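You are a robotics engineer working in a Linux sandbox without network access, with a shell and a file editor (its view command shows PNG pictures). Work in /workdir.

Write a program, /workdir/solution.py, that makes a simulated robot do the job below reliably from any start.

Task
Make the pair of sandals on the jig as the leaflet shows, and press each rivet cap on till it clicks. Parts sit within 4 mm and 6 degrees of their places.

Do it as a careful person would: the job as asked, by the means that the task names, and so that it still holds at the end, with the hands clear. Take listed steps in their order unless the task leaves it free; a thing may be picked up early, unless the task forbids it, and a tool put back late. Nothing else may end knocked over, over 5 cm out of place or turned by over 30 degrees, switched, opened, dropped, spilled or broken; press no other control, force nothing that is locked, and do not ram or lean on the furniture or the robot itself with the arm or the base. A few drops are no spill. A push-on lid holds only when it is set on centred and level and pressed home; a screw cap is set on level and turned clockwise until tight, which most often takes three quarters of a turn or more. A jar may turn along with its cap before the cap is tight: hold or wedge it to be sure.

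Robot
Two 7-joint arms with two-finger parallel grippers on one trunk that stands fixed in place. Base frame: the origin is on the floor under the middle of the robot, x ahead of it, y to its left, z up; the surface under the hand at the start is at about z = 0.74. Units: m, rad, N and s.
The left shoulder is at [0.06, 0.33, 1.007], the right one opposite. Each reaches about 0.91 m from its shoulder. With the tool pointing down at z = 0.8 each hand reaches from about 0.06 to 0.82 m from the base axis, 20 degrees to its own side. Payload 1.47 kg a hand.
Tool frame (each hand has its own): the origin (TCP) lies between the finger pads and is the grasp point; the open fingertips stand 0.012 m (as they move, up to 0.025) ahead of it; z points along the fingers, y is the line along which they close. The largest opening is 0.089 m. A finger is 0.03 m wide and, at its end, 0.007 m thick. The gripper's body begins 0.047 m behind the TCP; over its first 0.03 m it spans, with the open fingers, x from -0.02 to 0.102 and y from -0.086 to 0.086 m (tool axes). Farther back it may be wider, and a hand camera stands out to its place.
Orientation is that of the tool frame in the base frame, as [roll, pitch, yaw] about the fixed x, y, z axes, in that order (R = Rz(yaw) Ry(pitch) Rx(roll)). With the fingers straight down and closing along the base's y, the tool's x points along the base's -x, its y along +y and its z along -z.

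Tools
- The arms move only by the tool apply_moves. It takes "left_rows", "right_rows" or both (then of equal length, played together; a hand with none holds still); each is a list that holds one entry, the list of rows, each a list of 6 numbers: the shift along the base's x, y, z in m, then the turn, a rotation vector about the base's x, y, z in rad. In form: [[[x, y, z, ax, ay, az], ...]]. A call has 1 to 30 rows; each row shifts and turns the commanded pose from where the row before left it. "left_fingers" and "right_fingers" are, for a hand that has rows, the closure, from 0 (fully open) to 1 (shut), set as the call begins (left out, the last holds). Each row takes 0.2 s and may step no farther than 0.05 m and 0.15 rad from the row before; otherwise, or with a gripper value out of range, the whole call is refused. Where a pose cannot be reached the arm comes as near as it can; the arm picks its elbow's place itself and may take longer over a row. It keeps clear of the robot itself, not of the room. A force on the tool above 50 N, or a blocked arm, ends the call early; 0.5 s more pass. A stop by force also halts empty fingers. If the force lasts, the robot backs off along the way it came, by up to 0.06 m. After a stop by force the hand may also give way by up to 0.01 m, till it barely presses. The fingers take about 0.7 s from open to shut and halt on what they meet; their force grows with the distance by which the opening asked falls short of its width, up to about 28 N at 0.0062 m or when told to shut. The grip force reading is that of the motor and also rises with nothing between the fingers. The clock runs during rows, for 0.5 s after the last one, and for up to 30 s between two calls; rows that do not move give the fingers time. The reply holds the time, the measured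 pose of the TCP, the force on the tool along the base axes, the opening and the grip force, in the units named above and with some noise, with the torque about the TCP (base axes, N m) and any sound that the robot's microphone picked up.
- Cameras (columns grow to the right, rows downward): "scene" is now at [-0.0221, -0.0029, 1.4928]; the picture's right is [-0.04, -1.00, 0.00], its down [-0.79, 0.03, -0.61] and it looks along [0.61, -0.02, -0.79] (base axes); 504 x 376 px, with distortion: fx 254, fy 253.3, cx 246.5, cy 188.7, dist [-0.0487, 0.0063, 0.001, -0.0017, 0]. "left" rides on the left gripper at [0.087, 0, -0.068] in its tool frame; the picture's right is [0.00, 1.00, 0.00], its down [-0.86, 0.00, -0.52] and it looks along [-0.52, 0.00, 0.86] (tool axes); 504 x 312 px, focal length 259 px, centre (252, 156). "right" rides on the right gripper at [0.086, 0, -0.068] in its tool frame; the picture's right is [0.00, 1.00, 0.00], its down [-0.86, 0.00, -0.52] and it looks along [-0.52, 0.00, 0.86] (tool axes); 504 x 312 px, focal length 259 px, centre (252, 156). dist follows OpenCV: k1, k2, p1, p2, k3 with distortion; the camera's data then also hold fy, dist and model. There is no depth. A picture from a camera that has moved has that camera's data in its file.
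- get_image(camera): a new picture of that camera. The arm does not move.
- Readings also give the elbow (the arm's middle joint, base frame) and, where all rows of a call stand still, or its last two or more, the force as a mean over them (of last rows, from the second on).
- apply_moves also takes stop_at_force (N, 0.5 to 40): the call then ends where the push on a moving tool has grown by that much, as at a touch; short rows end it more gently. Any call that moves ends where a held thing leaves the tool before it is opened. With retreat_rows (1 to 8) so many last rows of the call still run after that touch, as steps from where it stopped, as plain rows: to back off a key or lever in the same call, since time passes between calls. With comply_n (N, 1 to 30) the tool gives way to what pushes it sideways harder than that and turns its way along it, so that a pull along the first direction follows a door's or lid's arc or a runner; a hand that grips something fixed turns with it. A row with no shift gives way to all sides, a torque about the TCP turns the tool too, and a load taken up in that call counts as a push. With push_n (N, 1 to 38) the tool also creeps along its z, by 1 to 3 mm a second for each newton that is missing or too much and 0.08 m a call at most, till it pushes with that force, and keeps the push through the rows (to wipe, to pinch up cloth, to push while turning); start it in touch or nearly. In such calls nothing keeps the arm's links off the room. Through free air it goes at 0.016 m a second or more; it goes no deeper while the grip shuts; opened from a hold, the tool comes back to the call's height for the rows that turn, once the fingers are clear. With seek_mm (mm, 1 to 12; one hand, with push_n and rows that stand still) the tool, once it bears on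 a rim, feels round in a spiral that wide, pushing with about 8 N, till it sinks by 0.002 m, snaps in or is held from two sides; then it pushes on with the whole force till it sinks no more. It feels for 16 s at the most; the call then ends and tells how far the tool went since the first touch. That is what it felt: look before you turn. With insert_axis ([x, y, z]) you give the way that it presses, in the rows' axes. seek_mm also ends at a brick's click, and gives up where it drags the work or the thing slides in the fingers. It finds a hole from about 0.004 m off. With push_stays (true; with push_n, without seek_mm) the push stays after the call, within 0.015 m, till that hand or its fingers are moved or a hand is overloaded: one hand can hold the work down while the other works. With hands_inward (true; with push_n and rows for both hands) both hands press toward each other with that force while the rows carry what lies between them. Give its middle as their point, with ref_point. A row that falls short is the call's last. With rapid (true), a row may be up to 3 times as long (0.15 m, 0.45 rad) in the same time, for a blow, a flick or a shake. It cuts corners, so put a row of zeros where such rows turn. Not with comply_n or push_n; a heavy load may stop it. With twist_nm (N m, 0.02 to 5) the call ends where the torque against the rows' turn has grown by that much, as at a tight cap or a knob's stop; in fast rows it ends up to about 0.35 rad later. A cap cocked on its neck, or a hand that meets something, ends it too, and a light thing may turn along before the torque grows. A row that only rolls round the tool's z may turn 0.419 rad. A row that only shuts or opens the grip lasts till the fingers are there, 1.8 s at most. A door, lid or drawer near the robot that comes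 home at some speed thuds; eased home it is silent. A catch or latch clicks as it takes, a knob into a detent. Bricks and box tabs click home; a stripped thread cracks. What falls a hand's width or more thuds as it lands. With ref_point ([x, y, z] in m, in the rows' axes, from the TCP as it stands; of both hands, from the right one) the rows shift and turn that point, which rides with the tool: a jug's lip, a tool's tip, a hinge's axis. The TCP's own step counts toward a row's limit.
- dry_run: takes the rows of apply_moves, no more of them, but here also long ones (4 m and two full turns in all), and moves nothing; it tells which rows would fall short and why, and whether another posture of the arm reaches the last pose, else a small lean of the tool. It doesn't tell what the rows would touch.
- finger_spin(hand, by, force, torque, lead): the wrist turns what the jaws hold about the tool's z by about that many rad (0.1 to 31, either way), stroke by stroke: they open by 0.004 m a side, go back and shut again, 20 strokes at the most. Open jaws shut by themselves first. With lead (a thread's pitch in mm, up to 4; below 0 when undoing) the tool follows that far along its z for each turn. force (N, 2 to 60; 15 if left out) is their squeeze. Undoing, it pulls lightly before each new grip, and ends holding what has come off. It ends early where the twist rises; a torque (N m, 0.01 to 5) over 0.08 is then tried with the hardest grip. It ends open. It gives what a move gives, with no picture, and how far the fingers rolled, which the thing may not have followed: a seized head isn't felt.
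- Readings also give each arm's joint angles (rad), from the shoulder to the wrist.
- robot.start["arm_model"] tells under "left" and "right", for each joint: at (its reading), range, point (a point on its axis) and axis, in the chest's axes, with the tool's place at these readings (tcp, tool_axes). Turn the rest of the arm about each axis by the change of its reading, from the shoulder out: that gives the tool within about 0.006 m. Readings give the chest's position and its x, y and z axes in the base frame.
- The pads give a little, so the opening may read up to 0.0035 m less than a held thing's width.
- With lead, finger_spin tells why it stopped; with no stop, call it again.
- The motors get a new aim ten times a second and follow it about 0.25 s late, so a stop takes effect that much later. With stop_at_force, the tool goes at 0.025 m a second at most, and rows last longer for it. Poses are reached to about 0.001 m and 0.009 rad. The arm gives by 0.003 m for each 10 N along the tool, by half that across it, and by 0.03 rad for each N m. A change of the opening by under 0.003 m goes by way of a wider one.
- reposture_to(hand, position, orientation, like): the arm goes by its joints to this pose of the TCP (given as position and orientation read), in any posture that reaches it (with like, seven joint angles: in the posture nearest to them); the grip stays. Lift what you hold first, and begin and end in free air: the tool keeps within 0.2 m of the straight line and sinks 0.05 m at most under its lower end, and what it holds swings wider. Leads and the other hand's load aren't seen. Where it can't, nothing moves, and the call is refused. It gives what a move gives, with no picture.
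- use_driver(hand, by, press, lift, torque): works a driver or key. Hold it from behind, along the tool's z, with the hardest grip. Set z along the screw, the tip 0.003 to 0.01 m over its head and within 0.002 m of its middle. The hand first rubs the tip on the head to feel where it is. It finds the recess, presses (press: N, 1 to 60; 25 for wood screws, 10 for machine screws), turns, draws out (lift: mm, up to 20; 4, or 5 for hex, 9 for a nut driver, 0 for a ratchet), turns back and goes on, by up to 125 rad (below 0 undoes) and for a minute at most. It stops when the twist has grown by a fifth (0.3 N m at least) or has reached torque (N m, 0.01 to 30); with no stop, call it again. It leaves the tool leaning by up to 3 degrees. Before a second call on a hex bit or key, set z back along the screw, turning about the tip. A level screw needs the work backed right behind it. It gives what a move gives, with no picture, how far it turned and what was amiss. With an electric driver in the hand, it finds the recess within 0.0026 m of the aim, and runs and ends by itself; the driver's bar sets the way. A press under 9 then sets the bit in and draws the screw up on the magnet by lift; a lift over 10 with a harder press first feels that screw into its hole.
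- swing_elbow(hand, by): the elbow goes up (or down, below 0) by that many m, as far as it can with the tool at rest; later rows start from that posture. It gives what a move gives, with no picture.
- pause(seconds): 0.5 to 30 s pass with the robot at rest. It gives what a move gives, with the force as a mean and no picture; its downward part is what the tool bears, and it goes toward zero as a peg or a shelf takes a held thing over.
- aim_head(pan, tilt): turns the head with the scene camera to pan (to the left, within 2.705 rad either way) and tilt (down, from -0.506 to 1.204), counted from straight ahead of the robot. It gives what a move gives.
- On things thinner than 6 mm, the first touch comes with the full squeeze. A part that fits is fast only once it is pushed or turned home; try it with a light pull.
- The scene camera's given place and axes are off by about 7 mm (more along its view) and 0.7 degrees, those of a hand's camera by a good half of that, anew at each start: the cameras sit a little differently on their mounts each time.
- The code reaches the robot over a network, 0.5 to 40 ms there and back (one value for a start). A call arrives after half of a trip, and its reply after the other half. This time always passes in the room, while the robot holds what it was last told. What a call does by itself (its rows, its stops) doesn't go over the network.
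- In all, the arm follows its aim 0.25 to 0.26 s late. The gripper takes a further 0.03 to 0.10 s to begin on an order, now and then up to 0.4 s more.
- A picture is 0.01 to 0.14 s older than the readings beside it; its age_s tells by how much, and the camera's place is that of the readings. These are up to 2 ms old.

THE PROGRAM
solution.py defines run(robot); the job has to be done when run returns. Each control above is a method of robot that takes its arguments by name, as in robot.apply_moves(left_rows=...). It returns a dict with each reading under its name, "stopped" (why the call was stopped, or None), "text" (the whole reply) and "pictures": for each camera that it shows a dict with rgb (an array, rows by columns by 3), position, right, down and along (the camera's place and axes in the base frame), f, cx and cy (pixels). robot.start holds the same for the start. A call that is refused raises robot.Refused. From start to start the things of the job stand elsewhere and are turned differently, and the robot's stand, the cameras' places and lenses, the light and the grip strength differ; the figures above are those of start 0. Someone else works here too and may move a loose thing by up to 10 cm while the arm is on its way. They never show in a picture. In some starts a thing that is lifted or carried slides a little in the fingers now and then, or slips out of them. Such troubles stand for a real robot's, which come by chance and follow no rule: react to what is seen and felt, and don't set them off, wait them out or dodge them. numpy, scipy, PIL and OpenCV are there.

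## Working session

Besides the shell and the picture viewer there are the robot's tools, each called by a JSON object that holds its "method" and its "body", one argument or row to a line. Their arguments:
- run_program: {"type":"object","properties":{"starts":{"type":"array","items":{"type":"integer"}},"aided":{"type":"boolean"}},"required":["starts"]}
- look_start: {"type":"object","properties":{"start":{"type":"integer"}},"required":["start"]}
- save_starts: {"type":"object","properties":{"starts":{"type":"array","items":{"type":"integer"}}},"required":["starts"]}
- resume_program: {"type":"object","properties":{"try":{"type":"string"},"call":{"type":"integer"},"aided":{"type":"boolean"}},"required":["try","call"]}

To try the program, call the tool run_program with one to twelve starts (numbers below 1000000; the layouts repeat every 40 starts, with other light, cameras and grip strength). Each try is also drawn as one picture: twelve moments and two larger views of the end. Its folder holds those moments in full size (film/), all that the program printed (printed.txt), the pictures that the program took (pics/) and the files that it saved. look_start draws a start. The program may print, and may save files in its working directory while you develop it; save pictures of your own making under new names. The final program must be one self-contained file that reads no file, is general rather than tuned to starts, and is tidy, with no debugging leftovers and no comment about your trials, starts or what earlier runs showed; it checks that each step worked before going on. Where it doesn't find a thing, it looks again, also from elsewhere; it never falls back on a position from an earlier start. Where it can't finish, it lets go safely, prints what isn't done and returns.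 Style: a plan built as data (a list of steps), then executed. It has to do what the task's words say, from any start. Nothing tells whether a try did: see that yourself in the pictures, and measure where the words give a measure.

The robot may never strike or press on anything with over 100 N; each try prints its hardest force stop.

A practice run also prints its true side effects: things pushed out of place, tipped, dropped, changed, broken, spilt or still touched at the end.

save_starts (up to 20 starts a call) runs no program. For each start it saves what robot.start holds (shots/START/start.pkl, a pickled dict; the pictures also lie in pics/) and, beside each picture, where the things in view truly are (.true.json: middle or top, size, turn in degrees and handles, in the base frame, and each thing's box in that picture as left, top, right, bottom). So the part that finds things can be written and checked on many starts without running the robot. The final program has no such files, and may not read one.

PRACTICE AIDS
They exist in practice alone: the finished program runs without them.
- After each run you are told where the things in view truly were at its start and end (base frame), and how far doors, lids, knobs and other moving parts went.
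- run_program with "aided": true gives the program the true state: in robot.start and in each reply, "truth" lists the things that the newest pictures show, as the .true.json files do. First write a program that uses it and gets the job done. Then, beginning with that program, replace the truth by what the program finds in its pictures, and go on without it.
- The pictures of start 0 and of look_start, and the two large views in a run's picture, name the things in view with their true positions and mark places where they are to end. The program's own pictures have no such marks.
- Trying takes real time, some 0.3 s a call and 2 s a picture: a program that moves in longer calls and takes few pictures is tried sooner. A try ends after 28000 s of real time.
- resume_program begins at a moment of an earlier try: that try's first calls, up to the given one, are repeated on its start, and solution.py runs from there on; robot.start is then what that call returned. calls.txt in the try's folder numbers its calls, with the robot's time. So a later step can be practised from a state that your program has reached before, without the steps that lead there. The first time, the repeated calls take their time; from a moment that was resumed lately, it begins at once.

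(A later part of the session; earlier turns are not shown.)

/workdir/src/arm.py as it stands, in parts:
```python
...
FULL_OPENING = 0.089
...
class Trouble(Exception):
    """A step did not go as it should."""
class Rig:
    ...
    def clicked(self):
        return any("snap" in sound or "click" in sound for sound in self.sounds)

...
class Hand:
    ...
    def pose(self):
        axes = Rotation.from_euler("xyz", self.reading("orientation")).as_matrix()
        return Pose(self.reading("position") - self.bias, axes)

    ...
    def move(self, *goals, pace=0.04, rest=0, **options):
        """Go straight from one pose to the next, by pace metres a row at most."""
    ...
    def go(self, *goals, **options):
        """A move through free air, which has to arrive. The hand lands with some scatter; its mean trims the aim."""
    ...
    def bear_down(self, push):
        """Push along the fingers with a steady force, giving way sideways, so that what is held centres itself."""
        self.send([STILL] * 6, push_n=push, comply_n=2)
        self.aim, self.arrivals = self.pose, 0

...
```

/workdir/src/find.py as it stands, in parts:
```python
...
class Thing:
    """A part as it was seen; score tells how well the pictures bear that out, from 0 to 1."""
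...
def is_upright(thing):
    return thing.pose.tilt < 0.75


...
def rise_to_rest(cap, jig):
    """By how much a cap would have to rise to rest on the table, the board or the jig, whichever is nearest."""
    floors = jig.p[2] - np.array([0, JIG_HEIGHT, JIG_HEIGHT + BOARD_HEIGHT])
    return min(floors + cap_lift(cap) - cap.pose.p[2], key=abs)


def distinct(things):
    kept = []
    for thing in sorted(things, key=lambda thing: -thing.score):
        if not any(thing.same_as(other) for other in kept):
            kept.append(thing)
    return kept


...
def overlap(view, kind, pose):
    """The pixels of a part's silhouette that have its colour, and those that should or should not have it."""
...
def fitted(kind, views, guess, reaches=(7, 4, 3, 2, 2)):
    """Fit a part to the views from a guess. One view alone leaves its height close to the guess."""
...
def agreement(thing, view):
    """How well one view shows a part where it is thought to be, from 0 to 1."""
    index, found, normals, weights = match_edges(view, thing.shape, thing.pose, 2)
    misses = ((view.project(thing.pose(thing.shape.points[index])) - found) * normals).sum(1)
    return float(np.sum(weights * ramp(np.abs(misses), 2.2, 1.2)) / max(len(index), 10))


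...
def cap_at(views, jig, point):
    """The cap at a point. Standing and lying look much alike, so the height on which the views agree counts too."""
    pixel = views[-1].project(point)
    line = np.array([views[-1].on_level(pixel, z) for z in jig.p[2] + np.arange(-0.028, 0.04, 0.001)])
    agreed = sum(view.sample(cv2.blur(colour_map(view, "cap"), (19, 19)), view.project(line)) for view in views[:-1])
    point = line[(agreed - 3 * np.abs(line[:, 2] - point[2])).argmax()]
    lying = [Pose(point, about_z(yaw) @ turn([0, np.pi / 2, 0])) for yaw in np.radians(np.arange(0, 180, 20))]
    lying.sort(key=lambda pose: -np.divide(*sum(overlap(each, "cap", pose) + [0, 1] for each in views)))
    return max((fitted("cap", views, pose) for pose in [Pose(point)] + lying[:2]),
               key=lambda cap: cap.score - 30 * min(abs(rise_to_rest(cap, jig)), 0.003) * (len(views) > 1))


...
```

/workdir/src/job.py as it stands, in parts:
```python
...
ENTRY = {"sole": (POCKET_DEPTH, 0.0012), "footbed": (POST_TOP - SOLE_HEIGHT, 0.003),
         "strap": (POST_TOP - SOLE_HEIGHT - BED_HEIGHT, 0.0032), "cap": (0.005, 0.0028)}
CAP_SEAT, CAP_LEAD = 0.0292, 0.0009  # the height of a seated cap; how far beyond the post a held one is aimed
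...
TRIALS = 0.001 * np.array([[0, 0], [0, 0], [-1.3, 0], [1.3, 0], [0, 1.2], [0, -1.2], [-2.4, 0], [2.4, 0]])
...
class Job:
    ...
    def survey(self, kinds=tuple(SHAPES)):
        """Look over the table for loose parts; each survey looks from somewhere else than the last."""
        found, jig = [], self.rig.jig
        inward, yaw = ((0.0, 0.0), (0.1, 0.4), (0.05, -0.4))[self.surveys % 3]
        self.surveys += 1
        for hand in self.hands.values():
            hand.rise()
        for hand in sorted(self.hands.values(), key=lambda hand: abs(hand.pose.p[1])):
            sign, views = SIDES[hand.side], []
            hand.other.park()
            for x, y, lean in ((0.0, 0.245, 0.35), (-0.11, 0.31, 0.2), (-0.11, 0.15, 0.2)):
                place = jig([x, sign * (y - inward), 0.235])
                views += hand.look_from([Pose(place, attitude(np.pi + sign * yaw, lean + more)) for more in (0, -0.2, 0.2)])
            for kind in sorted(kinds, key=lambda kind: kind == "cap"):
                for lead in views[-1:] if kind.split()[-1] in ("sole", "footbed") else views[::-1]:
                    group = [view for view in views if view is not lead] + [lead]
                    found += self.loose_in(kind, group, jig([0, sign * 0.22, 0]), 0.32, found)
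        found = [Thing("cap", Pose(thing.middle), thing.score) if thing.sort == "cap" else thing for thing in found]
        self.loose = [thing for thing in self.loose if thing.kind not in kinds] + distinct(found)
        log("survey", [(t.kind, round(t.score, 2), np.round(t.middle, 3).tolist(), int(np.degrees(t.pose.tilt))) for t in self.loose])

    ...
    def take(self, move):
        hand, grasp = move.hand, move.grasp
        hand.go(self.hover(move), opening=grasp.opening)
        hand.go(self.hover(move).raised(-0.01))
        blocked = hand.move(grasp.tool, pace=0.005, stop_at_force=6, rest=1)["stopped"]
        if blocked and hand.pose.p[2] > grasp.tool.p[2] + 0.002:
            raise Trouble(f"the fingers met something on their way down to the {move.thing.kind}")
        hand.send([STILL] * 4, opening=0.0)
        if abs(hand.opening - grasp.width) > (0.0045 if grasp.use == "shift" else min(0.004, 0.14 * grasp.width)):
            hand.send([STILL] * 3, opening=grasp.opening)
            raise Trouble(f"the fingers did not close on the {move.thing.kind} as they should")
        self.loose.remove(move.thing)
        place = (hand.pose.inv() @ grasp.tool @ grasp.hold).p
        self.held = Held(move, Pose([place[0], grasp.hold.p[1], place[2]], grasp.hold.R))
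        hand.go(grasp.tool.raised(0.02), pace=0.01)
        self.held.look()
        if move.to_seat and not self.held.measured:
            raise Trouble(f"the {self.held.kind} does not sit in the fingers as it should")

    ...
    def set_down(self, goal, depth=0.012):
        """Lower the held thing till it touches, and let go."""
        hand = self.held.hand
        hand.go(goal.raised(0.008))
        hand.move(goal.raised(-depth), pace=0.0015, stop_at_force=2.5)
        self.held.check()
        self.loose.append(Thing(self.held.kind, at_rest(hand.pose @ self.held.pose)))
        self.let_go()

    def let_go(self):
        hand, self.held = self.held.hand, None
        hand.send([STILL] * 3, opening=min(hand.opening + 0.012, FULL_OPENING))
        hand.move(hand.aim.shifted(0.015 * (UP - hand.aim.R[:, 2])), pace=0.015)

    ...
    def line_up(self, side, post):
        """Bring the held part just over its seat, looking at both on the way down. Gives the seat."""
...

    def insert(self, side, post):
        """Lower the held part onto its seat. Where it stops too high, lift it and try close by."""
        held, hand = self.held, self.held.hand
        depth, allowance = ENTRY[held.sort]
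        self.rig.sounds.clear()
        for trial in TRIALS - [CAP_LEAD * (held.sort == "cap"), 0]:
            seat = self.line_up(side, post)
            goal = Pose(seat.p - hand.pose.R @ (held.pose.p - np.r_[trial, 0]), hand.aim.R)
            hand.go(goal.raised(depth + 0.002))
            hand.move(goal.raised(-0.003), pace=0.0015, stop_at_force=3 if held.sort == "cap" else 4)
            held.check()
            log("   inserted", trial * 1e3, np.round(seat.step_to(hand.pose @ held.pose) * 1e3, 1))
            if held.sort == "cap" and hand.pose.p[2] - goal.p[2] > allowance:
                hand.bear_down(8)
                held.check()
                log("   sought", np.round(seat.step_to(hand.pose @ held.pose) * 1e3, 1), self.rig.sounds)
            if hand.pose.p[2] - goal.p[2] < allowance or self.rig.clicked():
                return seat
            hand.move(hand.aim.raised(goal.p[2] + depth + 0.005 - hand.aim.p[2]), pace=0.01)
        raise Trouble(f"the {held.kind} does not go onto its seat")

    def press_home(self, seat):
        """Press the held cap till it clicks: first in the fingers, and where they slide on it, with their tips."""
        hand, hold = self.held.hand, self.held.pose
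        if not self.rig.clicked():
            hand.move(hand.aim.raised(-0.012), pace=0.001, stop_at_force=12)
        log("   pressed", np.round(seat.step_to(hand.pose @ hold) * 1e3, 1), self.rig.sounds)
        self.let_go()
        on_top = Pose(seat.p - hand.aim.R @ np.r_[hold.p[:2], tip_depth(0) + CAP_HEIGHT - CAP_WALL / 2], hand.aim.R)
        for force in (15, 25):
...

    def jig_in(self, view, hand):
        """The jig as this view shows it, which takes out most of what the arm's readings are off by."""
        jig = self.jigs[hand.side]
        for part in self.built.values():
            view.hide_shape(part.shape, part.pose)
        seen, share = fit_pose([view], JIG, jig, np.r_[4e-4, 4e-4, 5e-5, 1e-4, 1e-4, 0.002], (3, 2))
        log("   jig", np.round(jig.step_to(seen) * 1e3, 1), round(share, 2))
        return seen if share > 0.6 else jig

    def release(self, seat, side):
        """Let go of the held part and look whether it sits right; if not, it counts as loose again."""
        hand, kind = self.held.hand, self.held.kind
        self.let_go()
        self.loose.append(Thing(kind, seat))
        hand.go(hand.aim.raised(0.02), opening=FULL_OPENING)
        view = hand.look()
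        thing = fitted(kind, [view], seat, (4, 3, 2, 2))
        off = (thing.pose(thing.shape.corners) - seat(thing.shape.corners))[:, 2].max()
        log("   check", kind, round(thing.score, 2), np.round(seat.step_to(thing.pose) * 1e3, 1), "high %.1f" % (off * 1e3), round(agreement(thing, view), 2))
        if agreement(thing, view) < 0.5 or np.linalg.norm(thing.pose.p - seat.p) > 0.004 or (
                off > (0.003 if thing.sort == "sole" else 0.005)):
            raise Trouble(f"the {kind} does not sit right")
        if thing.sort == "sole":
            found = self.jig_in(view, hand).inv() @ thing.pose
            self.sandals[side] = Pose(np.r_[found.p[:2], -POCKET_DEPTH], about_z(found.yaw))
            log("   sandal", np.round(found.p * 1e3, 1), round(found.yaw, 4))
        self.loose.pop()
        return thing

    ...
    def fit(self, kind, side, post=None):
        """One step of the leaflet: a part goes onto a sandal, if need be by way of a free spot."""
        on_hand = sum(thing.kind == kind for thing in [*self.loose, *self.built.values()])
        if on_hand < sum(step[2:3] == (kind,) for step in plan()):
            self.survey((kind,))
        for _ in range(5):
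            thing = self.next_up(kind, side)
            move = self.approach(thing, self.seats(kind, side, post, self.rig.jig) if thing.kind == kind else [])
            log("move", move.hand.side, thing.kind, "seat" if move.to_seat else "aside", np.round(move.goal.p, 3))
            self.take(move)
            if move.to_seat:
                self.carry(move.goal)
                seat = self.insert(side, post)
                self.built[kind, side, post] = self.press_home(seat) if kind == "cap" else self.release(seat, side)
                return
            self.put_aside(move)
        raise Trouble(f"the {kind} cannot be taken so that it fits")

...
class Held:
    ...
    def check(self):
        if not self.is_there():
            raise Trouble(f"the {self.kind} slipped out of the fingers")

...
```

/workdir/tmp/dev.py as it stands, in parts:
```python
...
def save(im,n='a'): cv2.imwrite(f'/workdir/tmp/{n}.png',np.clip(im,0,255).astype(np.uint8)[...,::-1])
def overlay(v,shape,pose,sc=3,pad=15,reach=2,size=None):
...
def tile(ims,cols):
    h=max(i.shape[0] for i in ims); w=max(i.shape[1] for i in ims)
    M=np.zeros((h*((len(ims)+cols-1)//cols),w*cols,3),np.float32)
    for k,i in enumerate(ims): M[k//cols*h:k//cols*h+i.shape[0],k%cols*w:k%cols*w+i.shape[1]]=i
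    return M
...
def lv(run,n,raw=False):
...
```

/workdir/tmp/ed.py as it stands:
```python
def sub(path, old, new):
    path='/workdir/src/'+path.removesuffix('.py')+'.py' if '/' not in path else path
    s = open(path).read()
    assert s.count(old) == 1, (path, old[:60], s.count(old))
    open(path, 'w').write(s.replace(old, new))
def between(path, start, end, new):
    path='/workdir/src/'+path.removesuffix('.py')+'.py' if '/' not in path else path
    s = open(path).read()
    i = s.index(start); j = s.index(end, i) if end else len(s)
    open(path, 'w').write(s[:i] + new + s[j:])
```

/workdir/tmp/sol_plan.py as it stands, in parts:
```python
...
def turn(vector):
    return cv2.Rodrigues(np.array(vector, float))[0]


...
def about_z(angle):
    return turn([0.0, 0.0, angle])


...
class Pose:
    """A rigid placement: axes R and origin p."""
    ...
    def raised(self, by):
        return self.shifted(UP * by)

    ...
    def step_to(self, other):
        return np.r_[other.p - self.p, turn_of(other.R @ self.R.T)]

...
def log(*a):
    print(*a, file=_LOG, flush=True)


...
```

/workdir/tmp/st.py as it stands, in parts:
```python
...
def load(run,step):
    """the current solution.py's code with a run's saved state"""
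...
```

```bash
cd /workdir && cat > tmp/x.py <<'EOF'
import sys; sys.path.insert(0,'/workdir/tmp')
from dev import *
from find import *
R=pickle.load(open('/workdir/tmp/R.pkl','rb'))
lab=np.array([abs(r[3]-90)<30 or r[:2] in (('030_start79',86),('034_start41',103)) for r in R])
for name in ('top','both'):
    v=np.array([r[6][name] for r in R])
    d=v[:,0]-v[:,1]
    print(name,'upright d pct',np.percentile(d[~lab],[0,1,5,25,50,100]).round(2),'lying d',np.sort(d[lab])[::-1][:12].round(2))
    print('   rise of upright fit: upright',np.percentile(v[~lab,2],[0,1,5,50,95,99,100]).round(1),'lying',np.sort(v[lab,2])[::-1].round(1))
ims=[]
for run,a,b,p in (('034_start41',103,104,[0.362,-0.05,0.746]),('034_start41',116,117,[0.3625,-0.0508,0.746])):
    A,B=lv(run,a),lv(run,b); p=np.array(p)
    for views in ([A],[A,B]):
        up=fitted('cap',views,Pose(p))
        ly=max((fitted('cap',views,Pose(p, about_z(yaw) @ turn([0, np.pi / 2, 0]))) for yaw in np.radians(np.arange(0, 180, 20))),key=lambda c:c.score)
        for t in (up,ly):
            ims.append(overlay(views[-1],t.shape,t.pose,size=250,pad=8)); print(round(t.score,2),np.round(t.pose.p,4),[np.round(np.divide(*overlap(v,'cap',t.pose)),2) for v in views],[round(agreement(t,v),2) for v in views])
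save(tile(ims,4))
EOF
python3 tmp/x.py
```

```text
top upright d pct [0.04 0.08 0.14 0.2  0.24 0.37] lying d [ 0.05  0.03  0.   -0.03 -0.08 -0.08 -0.09 -0.09 -0.1  -0.1  -0.1  -0.11]
   rise of upright fit: upright [-1.9 -1.6 -1.3  0.   1.4  1.9  4. ] lying [-1.7 -2.  -2.  -2.1 -2.1 -2.3 -2.5 -2.6 -2.7 -2.7 -2.8 -2.8 -2.9 -2.9 -2.9 -3.2 -3.2 -3.2 -3.3 -3.3 -3.3 -3.3 -3.5 -3.7 -3.8 -3.8 -4.1 -4.1 -4.2 -4.5 -4.5 -5.2]
both upright d pct [-0.02  0.05  0.08  0.11  0.13  0.25] lying d [ 0.05  0.01 -0.05 -0.05 -0.05 -0.06 -0.06 -0.06 -0.06 -0.06 -0.06 -0.06]
   rise of upright fit: upright [-1.8 -1.6 -1.3  0.   1.3  1.8  4. ] lying [-0.9 -1.2 -1.5 -1.6 -1.7 -1.8 -2.  -2.  -2.2 -2.3 -2.3 -2.4 -2.4 -2.6 -2.7 -2.7 -2.8 -2.8 -2.9 -2.9 -2.9 -2.9 -3.1 -3.1 -3.2 -3.6 -3.8 -4.  -4.  -4.1 -4.2 -4.3]
0.82 [ 0.3611 -0.0485  0.746 ] [np.float64(0.79)] [0.96]
0.82 [ 0.3614 -0.0485  0.746 ] [np.float64(0.82)] [0.92]
0.76 [ 0.3613 -0.0492  0.7467] [np.float64(0.76), np.float64(0.69)] [0.88, 0.88]
0.71 [ 0.3616 -0.0494  0.7469] [np.float64(0.79), np.float64(0.7)] [0.71, 0.95]
0.82 [ 0.3619 -0.0509  0.746 ] [np.float64(0.73)] [1.0]
0.79 [ 0.3627 -0.0508  0.746 ] [np.float64(0.81)] [0.88]
0.71 [ 0.3617 -0.0509  0.7449] [np.float64(0.74), np.float64(0.65)] [0.97, 0.65]
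0.83 [ 0.3629 -0.0508  0.7455] [np.float64(0.8), np.float64(0.81)] [0.97, 0.97]
```

View /workdir/tmp/a.png

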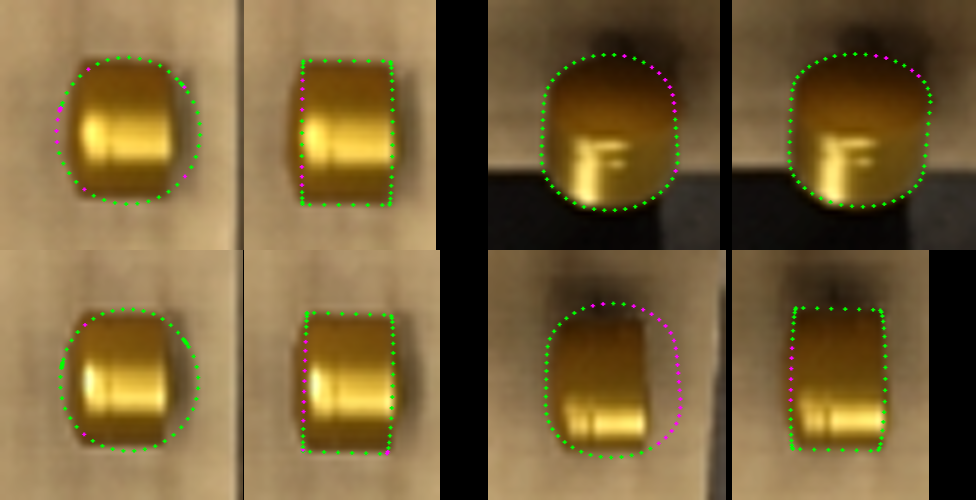

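```bash
cd /workdir && cat > tmp/x.py <<'EOF'
import pickle,numpy as np
R=pickle.load(open('/workdir/tmp/R.pkl','rb'))
lab=np.array([abs(r[3]-90)<30 or r[:2] in (('030_start79',86),('034_start41',103)) for r in R])
v=np.array([r[6]['both'] for r in R]); t=np.array([r[6]['top'] for r in R])
for cap in (3,4,5):
  for k in (0.02,0.03):
    m=v[:,0]-v[:,1]-k*(np.minimum(abs(v[:,2]),cap)-np.minimum(abs(v[:,3]),cap))
    print(cap,k,'upright',np.sort(m[~lab])[:7].round(3),'lying',np.sort(m[lab])[::-1][:5].round(3))
print([R[i][:4] for i in np.flatnonzero(~lab)[np.argsort(m[~lab])[:4]]])
EOF
python3 tmp/x.py; cat tmp/ed.py; grep -n "class Shape" -A62 src/see.py
```

```text
3 0.02 upright [0.018 0.074 0.085 0.09  0.094 0.095 0.099] lying [ 0.026 -0.025 -0.058 -0.067 -0.073]
3 0.03 upright [0.034 0.085 0.087 0.095 0.097 0.099 0.105] lying [ 0.013 -0.045 -0.058 -0.075 -0.078]
4 0.02 upright [0.018 0.074 0.084 0.085 0.09  0.094 0.095] lying [ 0.007 -0.025 -0.058 -0.067 -0.077]
4 0.03 upright [0.034 0.07  0.085 0.087 0.095 0.097 0.105] lying [-0.016 -0.045 -0.058 -0.075 -0.078]
5 0.02 upright [0.018 0.074 0.084 0.085 0.09  0.094 0.095] lying [ 0.007 -0.025 -0.058 -0.067 -0.077]
5 0.03 upright [0.034 0.07  0.085 0.087 0.095 0.097 0.105] lying [-0.016 -0.045 -0.058 -0.075 -0.078]
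[('034_start42', 123, 124, 0), ('029_start56', 80, 81, 0), ('034_start55', 103, 104, 0), ('029_start56', 70, 71, 0)]
def sub(path, old, new):
    path='/workdir/src/'+path.removesuffix('.py')+'.py' if '/' not in path else path
    s = open(path).read()
    assert s.count(old) == 1, (path, old[:60], s.count(old))
    open(path, 'w').write(s.replace(old, new))
def between(path, start, end, new):
    path='/workdir/src/'+path.removesuffix('.py')+'.py' if '/' not in path else path
    s = open(path).read()
    i = s.index(start); j = s.index(end, i) if end else len(s)
    open(path, 'w').write(s[:i] + new + s[j:])
127:class Shape:
128-    """A rigid part as points on its edges, each with the normals of the two faces that meet there."""
129-
130-    def __init__(self):
131-        self.points, self.tangents, self.first, self.second = (np.zeros((0, 3)) for _ in range(4))
132-        self.tints, self.drawn = np.zeros(0, "U8"), np.zeros(0, bool)
133-        self.faces, self.corners = [], np.zeros((0, 3))
134-
135-    def add(self, points, tangents, first, second, tint, drawn=False):
136-        """Edges show where they are the part's outline; drawn ones wherever their first face shows."""
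137-        for name, rows in (("points", points), ("tangents", tangents), ("first", first), ("second", second)):
138-            setattr(self, name, np.r_[getattr(self, name), np.broadcast_to(rows, np.shape(points))])
139-        self.tints = np.r_[self.tints, [tint] * len(points)]
140-        self.drawn = np.r_[self.drawn, [drawn] * len(points)]
141-
142-    def add_rim(self, outline, height, facing, tint, drawn=False, step=0.003, frame=Pose(), closed=True):
143-        """The edge of a flat face that lies to the left of its outline and looks up (1) or down (-1)."""
144-        flat, along = resample(outline, step, closed)
145-        points, along = np.c_[flat, np.full(len(flat), height)], np.c_[along, np.zeros(len(flat))]
146-        self.add(frame(points), along @ frame.R.T, facing * frame.R[:, 2], np.cross(along, UP) @ frame.R.T, tint, drawn)
147-
148-    def add_wall(self, outline, low, high, tint, count=3, frame=Pose(), closed=True):
149-        """The upright side of a prism: it shows an edge wherever it turns away from the camera."""
150-        ring = np.c_[outline, np.zeros(len(outline))]
151-        normals = np.cross(unit(np.roll(ring, -1, 0) - ring), UP) @ frame.R.T
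152-        inner = slice(None) if closed else slice(1, -1)
153-        for share in (np.arange(count) + 0.5) / count:
154-            self.add(frame(ring + UP * (low + share * (high - low)))[inner], frame.R[:, 2], normals[inner],
155-                     np.roll(normals, 1, 0)[inner], tint)
156-
157-    def add_solid(self, outline, low, high, frame=Pose()):
158-        """A prism that hides what lies behind it."""
159-        bottom, top = (frame(np.c_[outline, np.full(len(outline), z)]) for z in (low, high))
160-        self.corners = np.r_[self.corners, bottom, top]
161-        self.faces += [bottom[None], top[None], np.stack([bottom, top, np.roll(top, -1, 0), np.roll(bottom, -1, 0)], 1)]
162-
163-    @property
164-    def middle(self):
165-        return (self.corners.min(0) + self.corners.max(0)) / 2
166-
167-    def silhouette(self, view, pose):
168-        mask = np.zeros(view.clear.shape, np.uint8)
169-        for faces in self.faces:
170-            for face in np.round(view.project(pose(faces)) * 16).astype(np.int32):
171-                cv2.fillPoly(mask, [face], 1, shift=4)
172-        return mask
173-
174-
175-def resample(outline, step, closed=True):
176-    """Evenly spaced points on a line, with its direction at each."""
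177-    line = np.r_[outline, outline[:1]] if closed else np.asarray(outline)
178-    run = np.r_[0, np.cumsum(np.linalg.norm(np.diff(line, axis=0), axis=1))]
179-    count = max(int(round(run[-1] / step)), 2)
180-    marks = (np.arange(count) + 0.5) * run[-1] / count
181-    before, points, after = (np.stack([np.interp(marks + d, run, axis) for axis in line.T], 1)
182-                             for d in (-0.3 * step, 0, 0.3 * step))
183-    return points, unit(after - before)
184-
185-
186-def circle(centre, radius, count=24):
187-    angles = np.arange(count) * 2 * np.pi / count
188-    return np.asarray(centre) + radius * np.c_[np.cos(angles), np.sin(angles)]
189-
```

```bash
cd /workdir && grep -B36 "^   tips.*snap" runs/034_start79/log.txt | cut -c1-190 | head -22; grep "held cap" runs/034_start79/log.txt | sed 's/.*\] \[//' | tr '\n' ' '; grep -n "def tip_depth" -A6 src/*.py
```

```text
   [pic v096 right]
      bore [ 0. -0.  1.] [array([], dtype=float64), array([-0.12])]
   seen cap 0.92 [ 0.4298 -0.2637  0.7526] tilt 0  None
   t622.5 apply r n2 p[ 0.4459 -0.2347  0.8821] w0.0883 f[-0.5  0.1 -0.5] q[ 0.6  0.1 -0.2  2.1 -0.3  1.3  2.6]   
   t624.0 repos r n0 p[ 0.4233 -0.2691  0.8835] w0.0883 f[ 0.1 -0.6 -0.1] q[-0.  -0.2  0.2  2.5  0.1  0.8  2.5]   
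   t625.3 apply r n4 p[ 0.4235 -0.2691  0.8026] w0.0402 f[-0.2  0.7 -0.2] q[-0.  -0.   0.2  2.6  0.   0.6  2.5] {'right_fingers': 0.551}  
   [pic v097 right]
      bore [ 0. -0.  1.] [array([], dtype=float64), array([-0.13, -0.09])]
   seen cap 0.91 [ 0.4297 -0.2637  0.7526] tilt 0 confirmed [1.0, 0.99]
move right cap seat [0.583 0.044 0.818]
   t627.3 apply r n2 p[ 0.4238 -0.2689  0.8012] w0.0248 f[-0.2  0.9  0.3] q[-0.  -0.   0.2  2.6  0.   0.5  2.5] {'right_fingers': 0.721}  
   t628.2 apply r n2 p[ 0.424  -0.2689  0.7907] w0.0248 f[-0.5  0.1 -1.2] q[-0.   0.   0.2  2.6 -0.   0.5  2.5]   
   t629.5 apply r n4 p[ 0.4246 -0.2695  0.7749] w0.0248 f[ 0.   0.5 -0.7] q[-0.   0.1  0.2  2.6 -0.   0.5  2.5] {'stop_at_force': 6}  
   t631.0 apply r n4 p[ 0.4245 -0.2695  0.7748] w0.0131 f[0.2 0.6 0.6] q[-0.   0.1  0.2  2.6 -0.   0.5  2.5] {'right_fingers': 1.0}  
   t632.2 apply r n3 p[ 0.4235 -0.2694  0.7951] w0.0131 f[ 0.6  0.2 -1.6] q[-0.   0.   0.2  2.6 -0.   0.5  2.5]   
   [pic v098 right]
   held cap 1.0 [-0.6  0.  -1.3 -0.   6.2  0. ] [-8.5  0.  20.9]
   t639.1 apply r n30 p[ 0.5575 -0.0091  0.8693] w0.0131 f[-0.6  0.5 -0.8] q[ 0.   0.6  0.7  1.6 -0.4  1.1  0.1]   
   t641.2 apply r n8 p[0.5842 0.0427 0.8703] w0.0131 f[ 0.4 -0.1 -0.6] q[ 0.1  0.8  0.8  1.3 -0.6  1.2 -0.6]   
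   [pic v099 right]
   held cap 0.92 [-0.2 -0.  -0.1 -0.   2.5  0. ] [-8.7 -0.  20.8]
   jig [-0.1  0.3 -0.   0.  -0.  -0.1] 1.0
-8.4 -0.1 22.5] -8.6 -0.1 22.5] -8.2 -0.1 22.3] -9.1 -0.  25.1] -9.5 -0.  25.6] -9.3 -0.1 25.3] -7.1  0.  23.7] -7.1  0.1 23.3] -6.7  0.1 23.1] -11.3   0.1  23.6] -11.2   0.1  23.3] -11.2  -0.   23. ] -9.7 -0.1 20.6] -9.7  0.1 21.1] -11.6   0.   20.4] -11.9   0.1  20.5] -8.5  0.  20.9] -8.7 -0.  20.8] -8.4  0.1 20.7] -8.4  0.  22.3] -8.6  0.1 22.4] -8.6  0.1 22.3] -8.3  0.  24.3] -8.   0.  23.9] -7.7  0.1 23.6] -8.8 -0.  24.3] -8.6 -0.1 24.3] -8.3 -0.1 23.9] src/see.py:33:def tip_depth(opening):
src/see.py-34-    """How far the fingertips stand ahead of the TCP; the fingers swing on links."""
src/see.py-35-    return np.sqrt(0.055 ** 2 - (opening / 2 - 0.0088) ** 2) - 0.030
src/see.py-36-
src/see.py-37-
src/see.py-38-def disc(size):
src/see.py-39-    return cv2.getStructuringElement(cv2.MORPH_ELLIPSE, (size, size))
```

```bash
cd /workdir && cat > tmp/x.py <<'EOF'
import re,glob,numpy as np,collections
first=[];second=[];n=collections.defaultdict(list)
for f in glob.glob('runs/029*/log.txt')+glob.glob('runs/030*/log.txt')+glob.glob('runs/034*/log.txt'):
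    for blk in open(f).read().split('\nmove ')[1:]:
        kind=blk.split(' seat')[0].split()[-1]
        ins=re.findall(r'inserted \[(.*?)\] \[(.*?)\]',blk)
        if ins: n[kind].append(len(ins))
        if kind=='cap' or not ins: continue
        first.append([float(x) for x in ins[0][1].split()[:2]])
        if len(ins)>1: second.append([float(x) for x in ins[1][1].split()[:2]])
print(len(first),np.sqrt(np.mean(np.square(first),0)),np.mean(first,0),len(second),np.sqrt(np.mean(np.square(second),0)))
for k,v in n.items(): print(k,sorted(collections.Counter(v).items()))
EOF
python3 tmp/x.py
```

```text
187 [0.56846731 0.58666099] [ 0.21229947 -0.02032086] 27 [0.62922645 0.64578405]
sole [(1, 46), (2, 1), (3, 1), (8, 1)]
footbed [(1, 33), (2, 10), (3, 2), (4, 1)]
strap [(1, 81), (2, 7), (3, 1), (5, 1), (7, 1), (8, 1)]
cap [(1, 163), (2, 3), (3, 2), (8, 1)]
```

```bash
cd /workdir && cat > tmp/e.py <<'EOF'
from ed import *
sub('find','''    return max((fitted("cap", views, pose) for pose in [Pose(point)] + lying[:2]),
               key=lambda cap: cap.score - 30 * min(abs(rise_to_rest(cap, jig)), 0.003) * (len(views) > 1))
''','''
    def merit(cap):
        afloat = min(abs(rise_to_rest(cap, jig)), 0.004) if len(views) > 1 else 0.0
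        return cap.score - 30 * afloat - 0.02 * is_upright(cap)  # a lying cap's shadow rounds its outline

    return max((fitted("cap", views, pose) for pose in [Pose(point)] + lying[:2]), key=merit)
''')
sub('job','''        self.loose = [thing for thing in self.loose if thing.kind not in kinds] + distinct(found)''',
'''        self.loose = distinct([thing for thing in self.loose if thing.kind not in kinds] + found)''')
sub('job','''        blocked = hand.move(grasp.tool, pace=0.005, stop_at_force=6, rest=1)["stopped"]
        if blocked and''','''        for _ in range(2):
            blocked = hand.move(grasp.tool, pace=0.005, stop_at_force=6, rest=1)["stopped"]
            if blocked or np.linalg.norm(hand.pose.p - grasp.tool.p) < 0.0015:
                break
            hand.aim = hand.pose
        if blocked and''')
between('job','    def insert(self, side, post):','    def jig_in(','''    def insert(self, side, post):
        """Lower the held part onto its seat, a cap till it clicks. Where it stops short, lift it and try close by."""
        held, hand = self.held, self.held.hand
        (depth, allowance), is_cap = ENTRY[held.sort], held.sort == "cap"
        self.rig.sounds.clear()
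        for trial in TRIALS - [CAP_LEAD * is_cap, 0]:
            seat = self.line_up(side, post)
            goal = Pose(seat.p - hand.pose.R @ (held.pose.p - np.r_[trial, 0]), hand.aim.R)
            hand.go(goal.raised(depth + 0.002))
            hand.move(goal.raised(-0.003), pace=0.0015, stop_at_force=3 if is_cap else 4)
            held.check()
            log("   inserted", trial * 1e3, np.round(seat.step_to(hand.pose @ held.pose) * 1e3, 1))
            if self.press_home(goal.p[2] + allowance) if is_cap else hand.pose.p[2] < goal.p[2] + allowance:
                return seat
            held.check()
            hand.move(hand.aim.raised(goal.p[2] + depth + 0.005 - hand.aim.p[2]), pace=0.01)
        raise Trouble(f"the {held.kind} does not go onto its seat")

    def press_home(self, height):
        """Press the held cap on; while the tool is above this height, only gently. Tells whether it has clicked."""
        hand = self.held.hand
        if hand.pose.p[2] > height and not self.rig.clicked():
            hand.bear_down(8)
        if hand.pose.p[2] < height and not self.rig.clicked():
            hand.move(hand.aim.raised(-0.012), pace=0.001, stop_at_force=14)
        log("   pressed", round((hand.pose.p[2] - height) * 1e3 + 2.8, 1), self.rig.sounds)
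        return self.rig.clicked()

''')
sub('job','''        self.let_go()
        self.loose.append(Thing(kind, seat))
        hand.go(hand.aim.raised(0.02), opening=FULL_OPENING)''','''        self.let_go()
        if kind == "cap":
            return Thing(kind, seat)
        self.loose.append(Thing(kind, seat))
        hand.go(hand.aim.raised(0.02), opening=FULL_OPENING)''')
sub('job','''                seat = self.insert(side, post)
                self.built[kind, side, post] = self.press_home(seat) if kind == "cap" else self.release(seat, side)
''','''                self.built[kind, side, post] = self.release(self.insert(side, post), side)
''')
sub('job','"""Let go of the held part and look whether it sits right; if not, it counts as loose again."""','"""Let go of the held part. Unless it has clicked, look whether it sits right; if not, it is loose again."""')
EOF
python3 tmp/e.py && python3 build.py grip,job dev
```

```text
1902 lines
```

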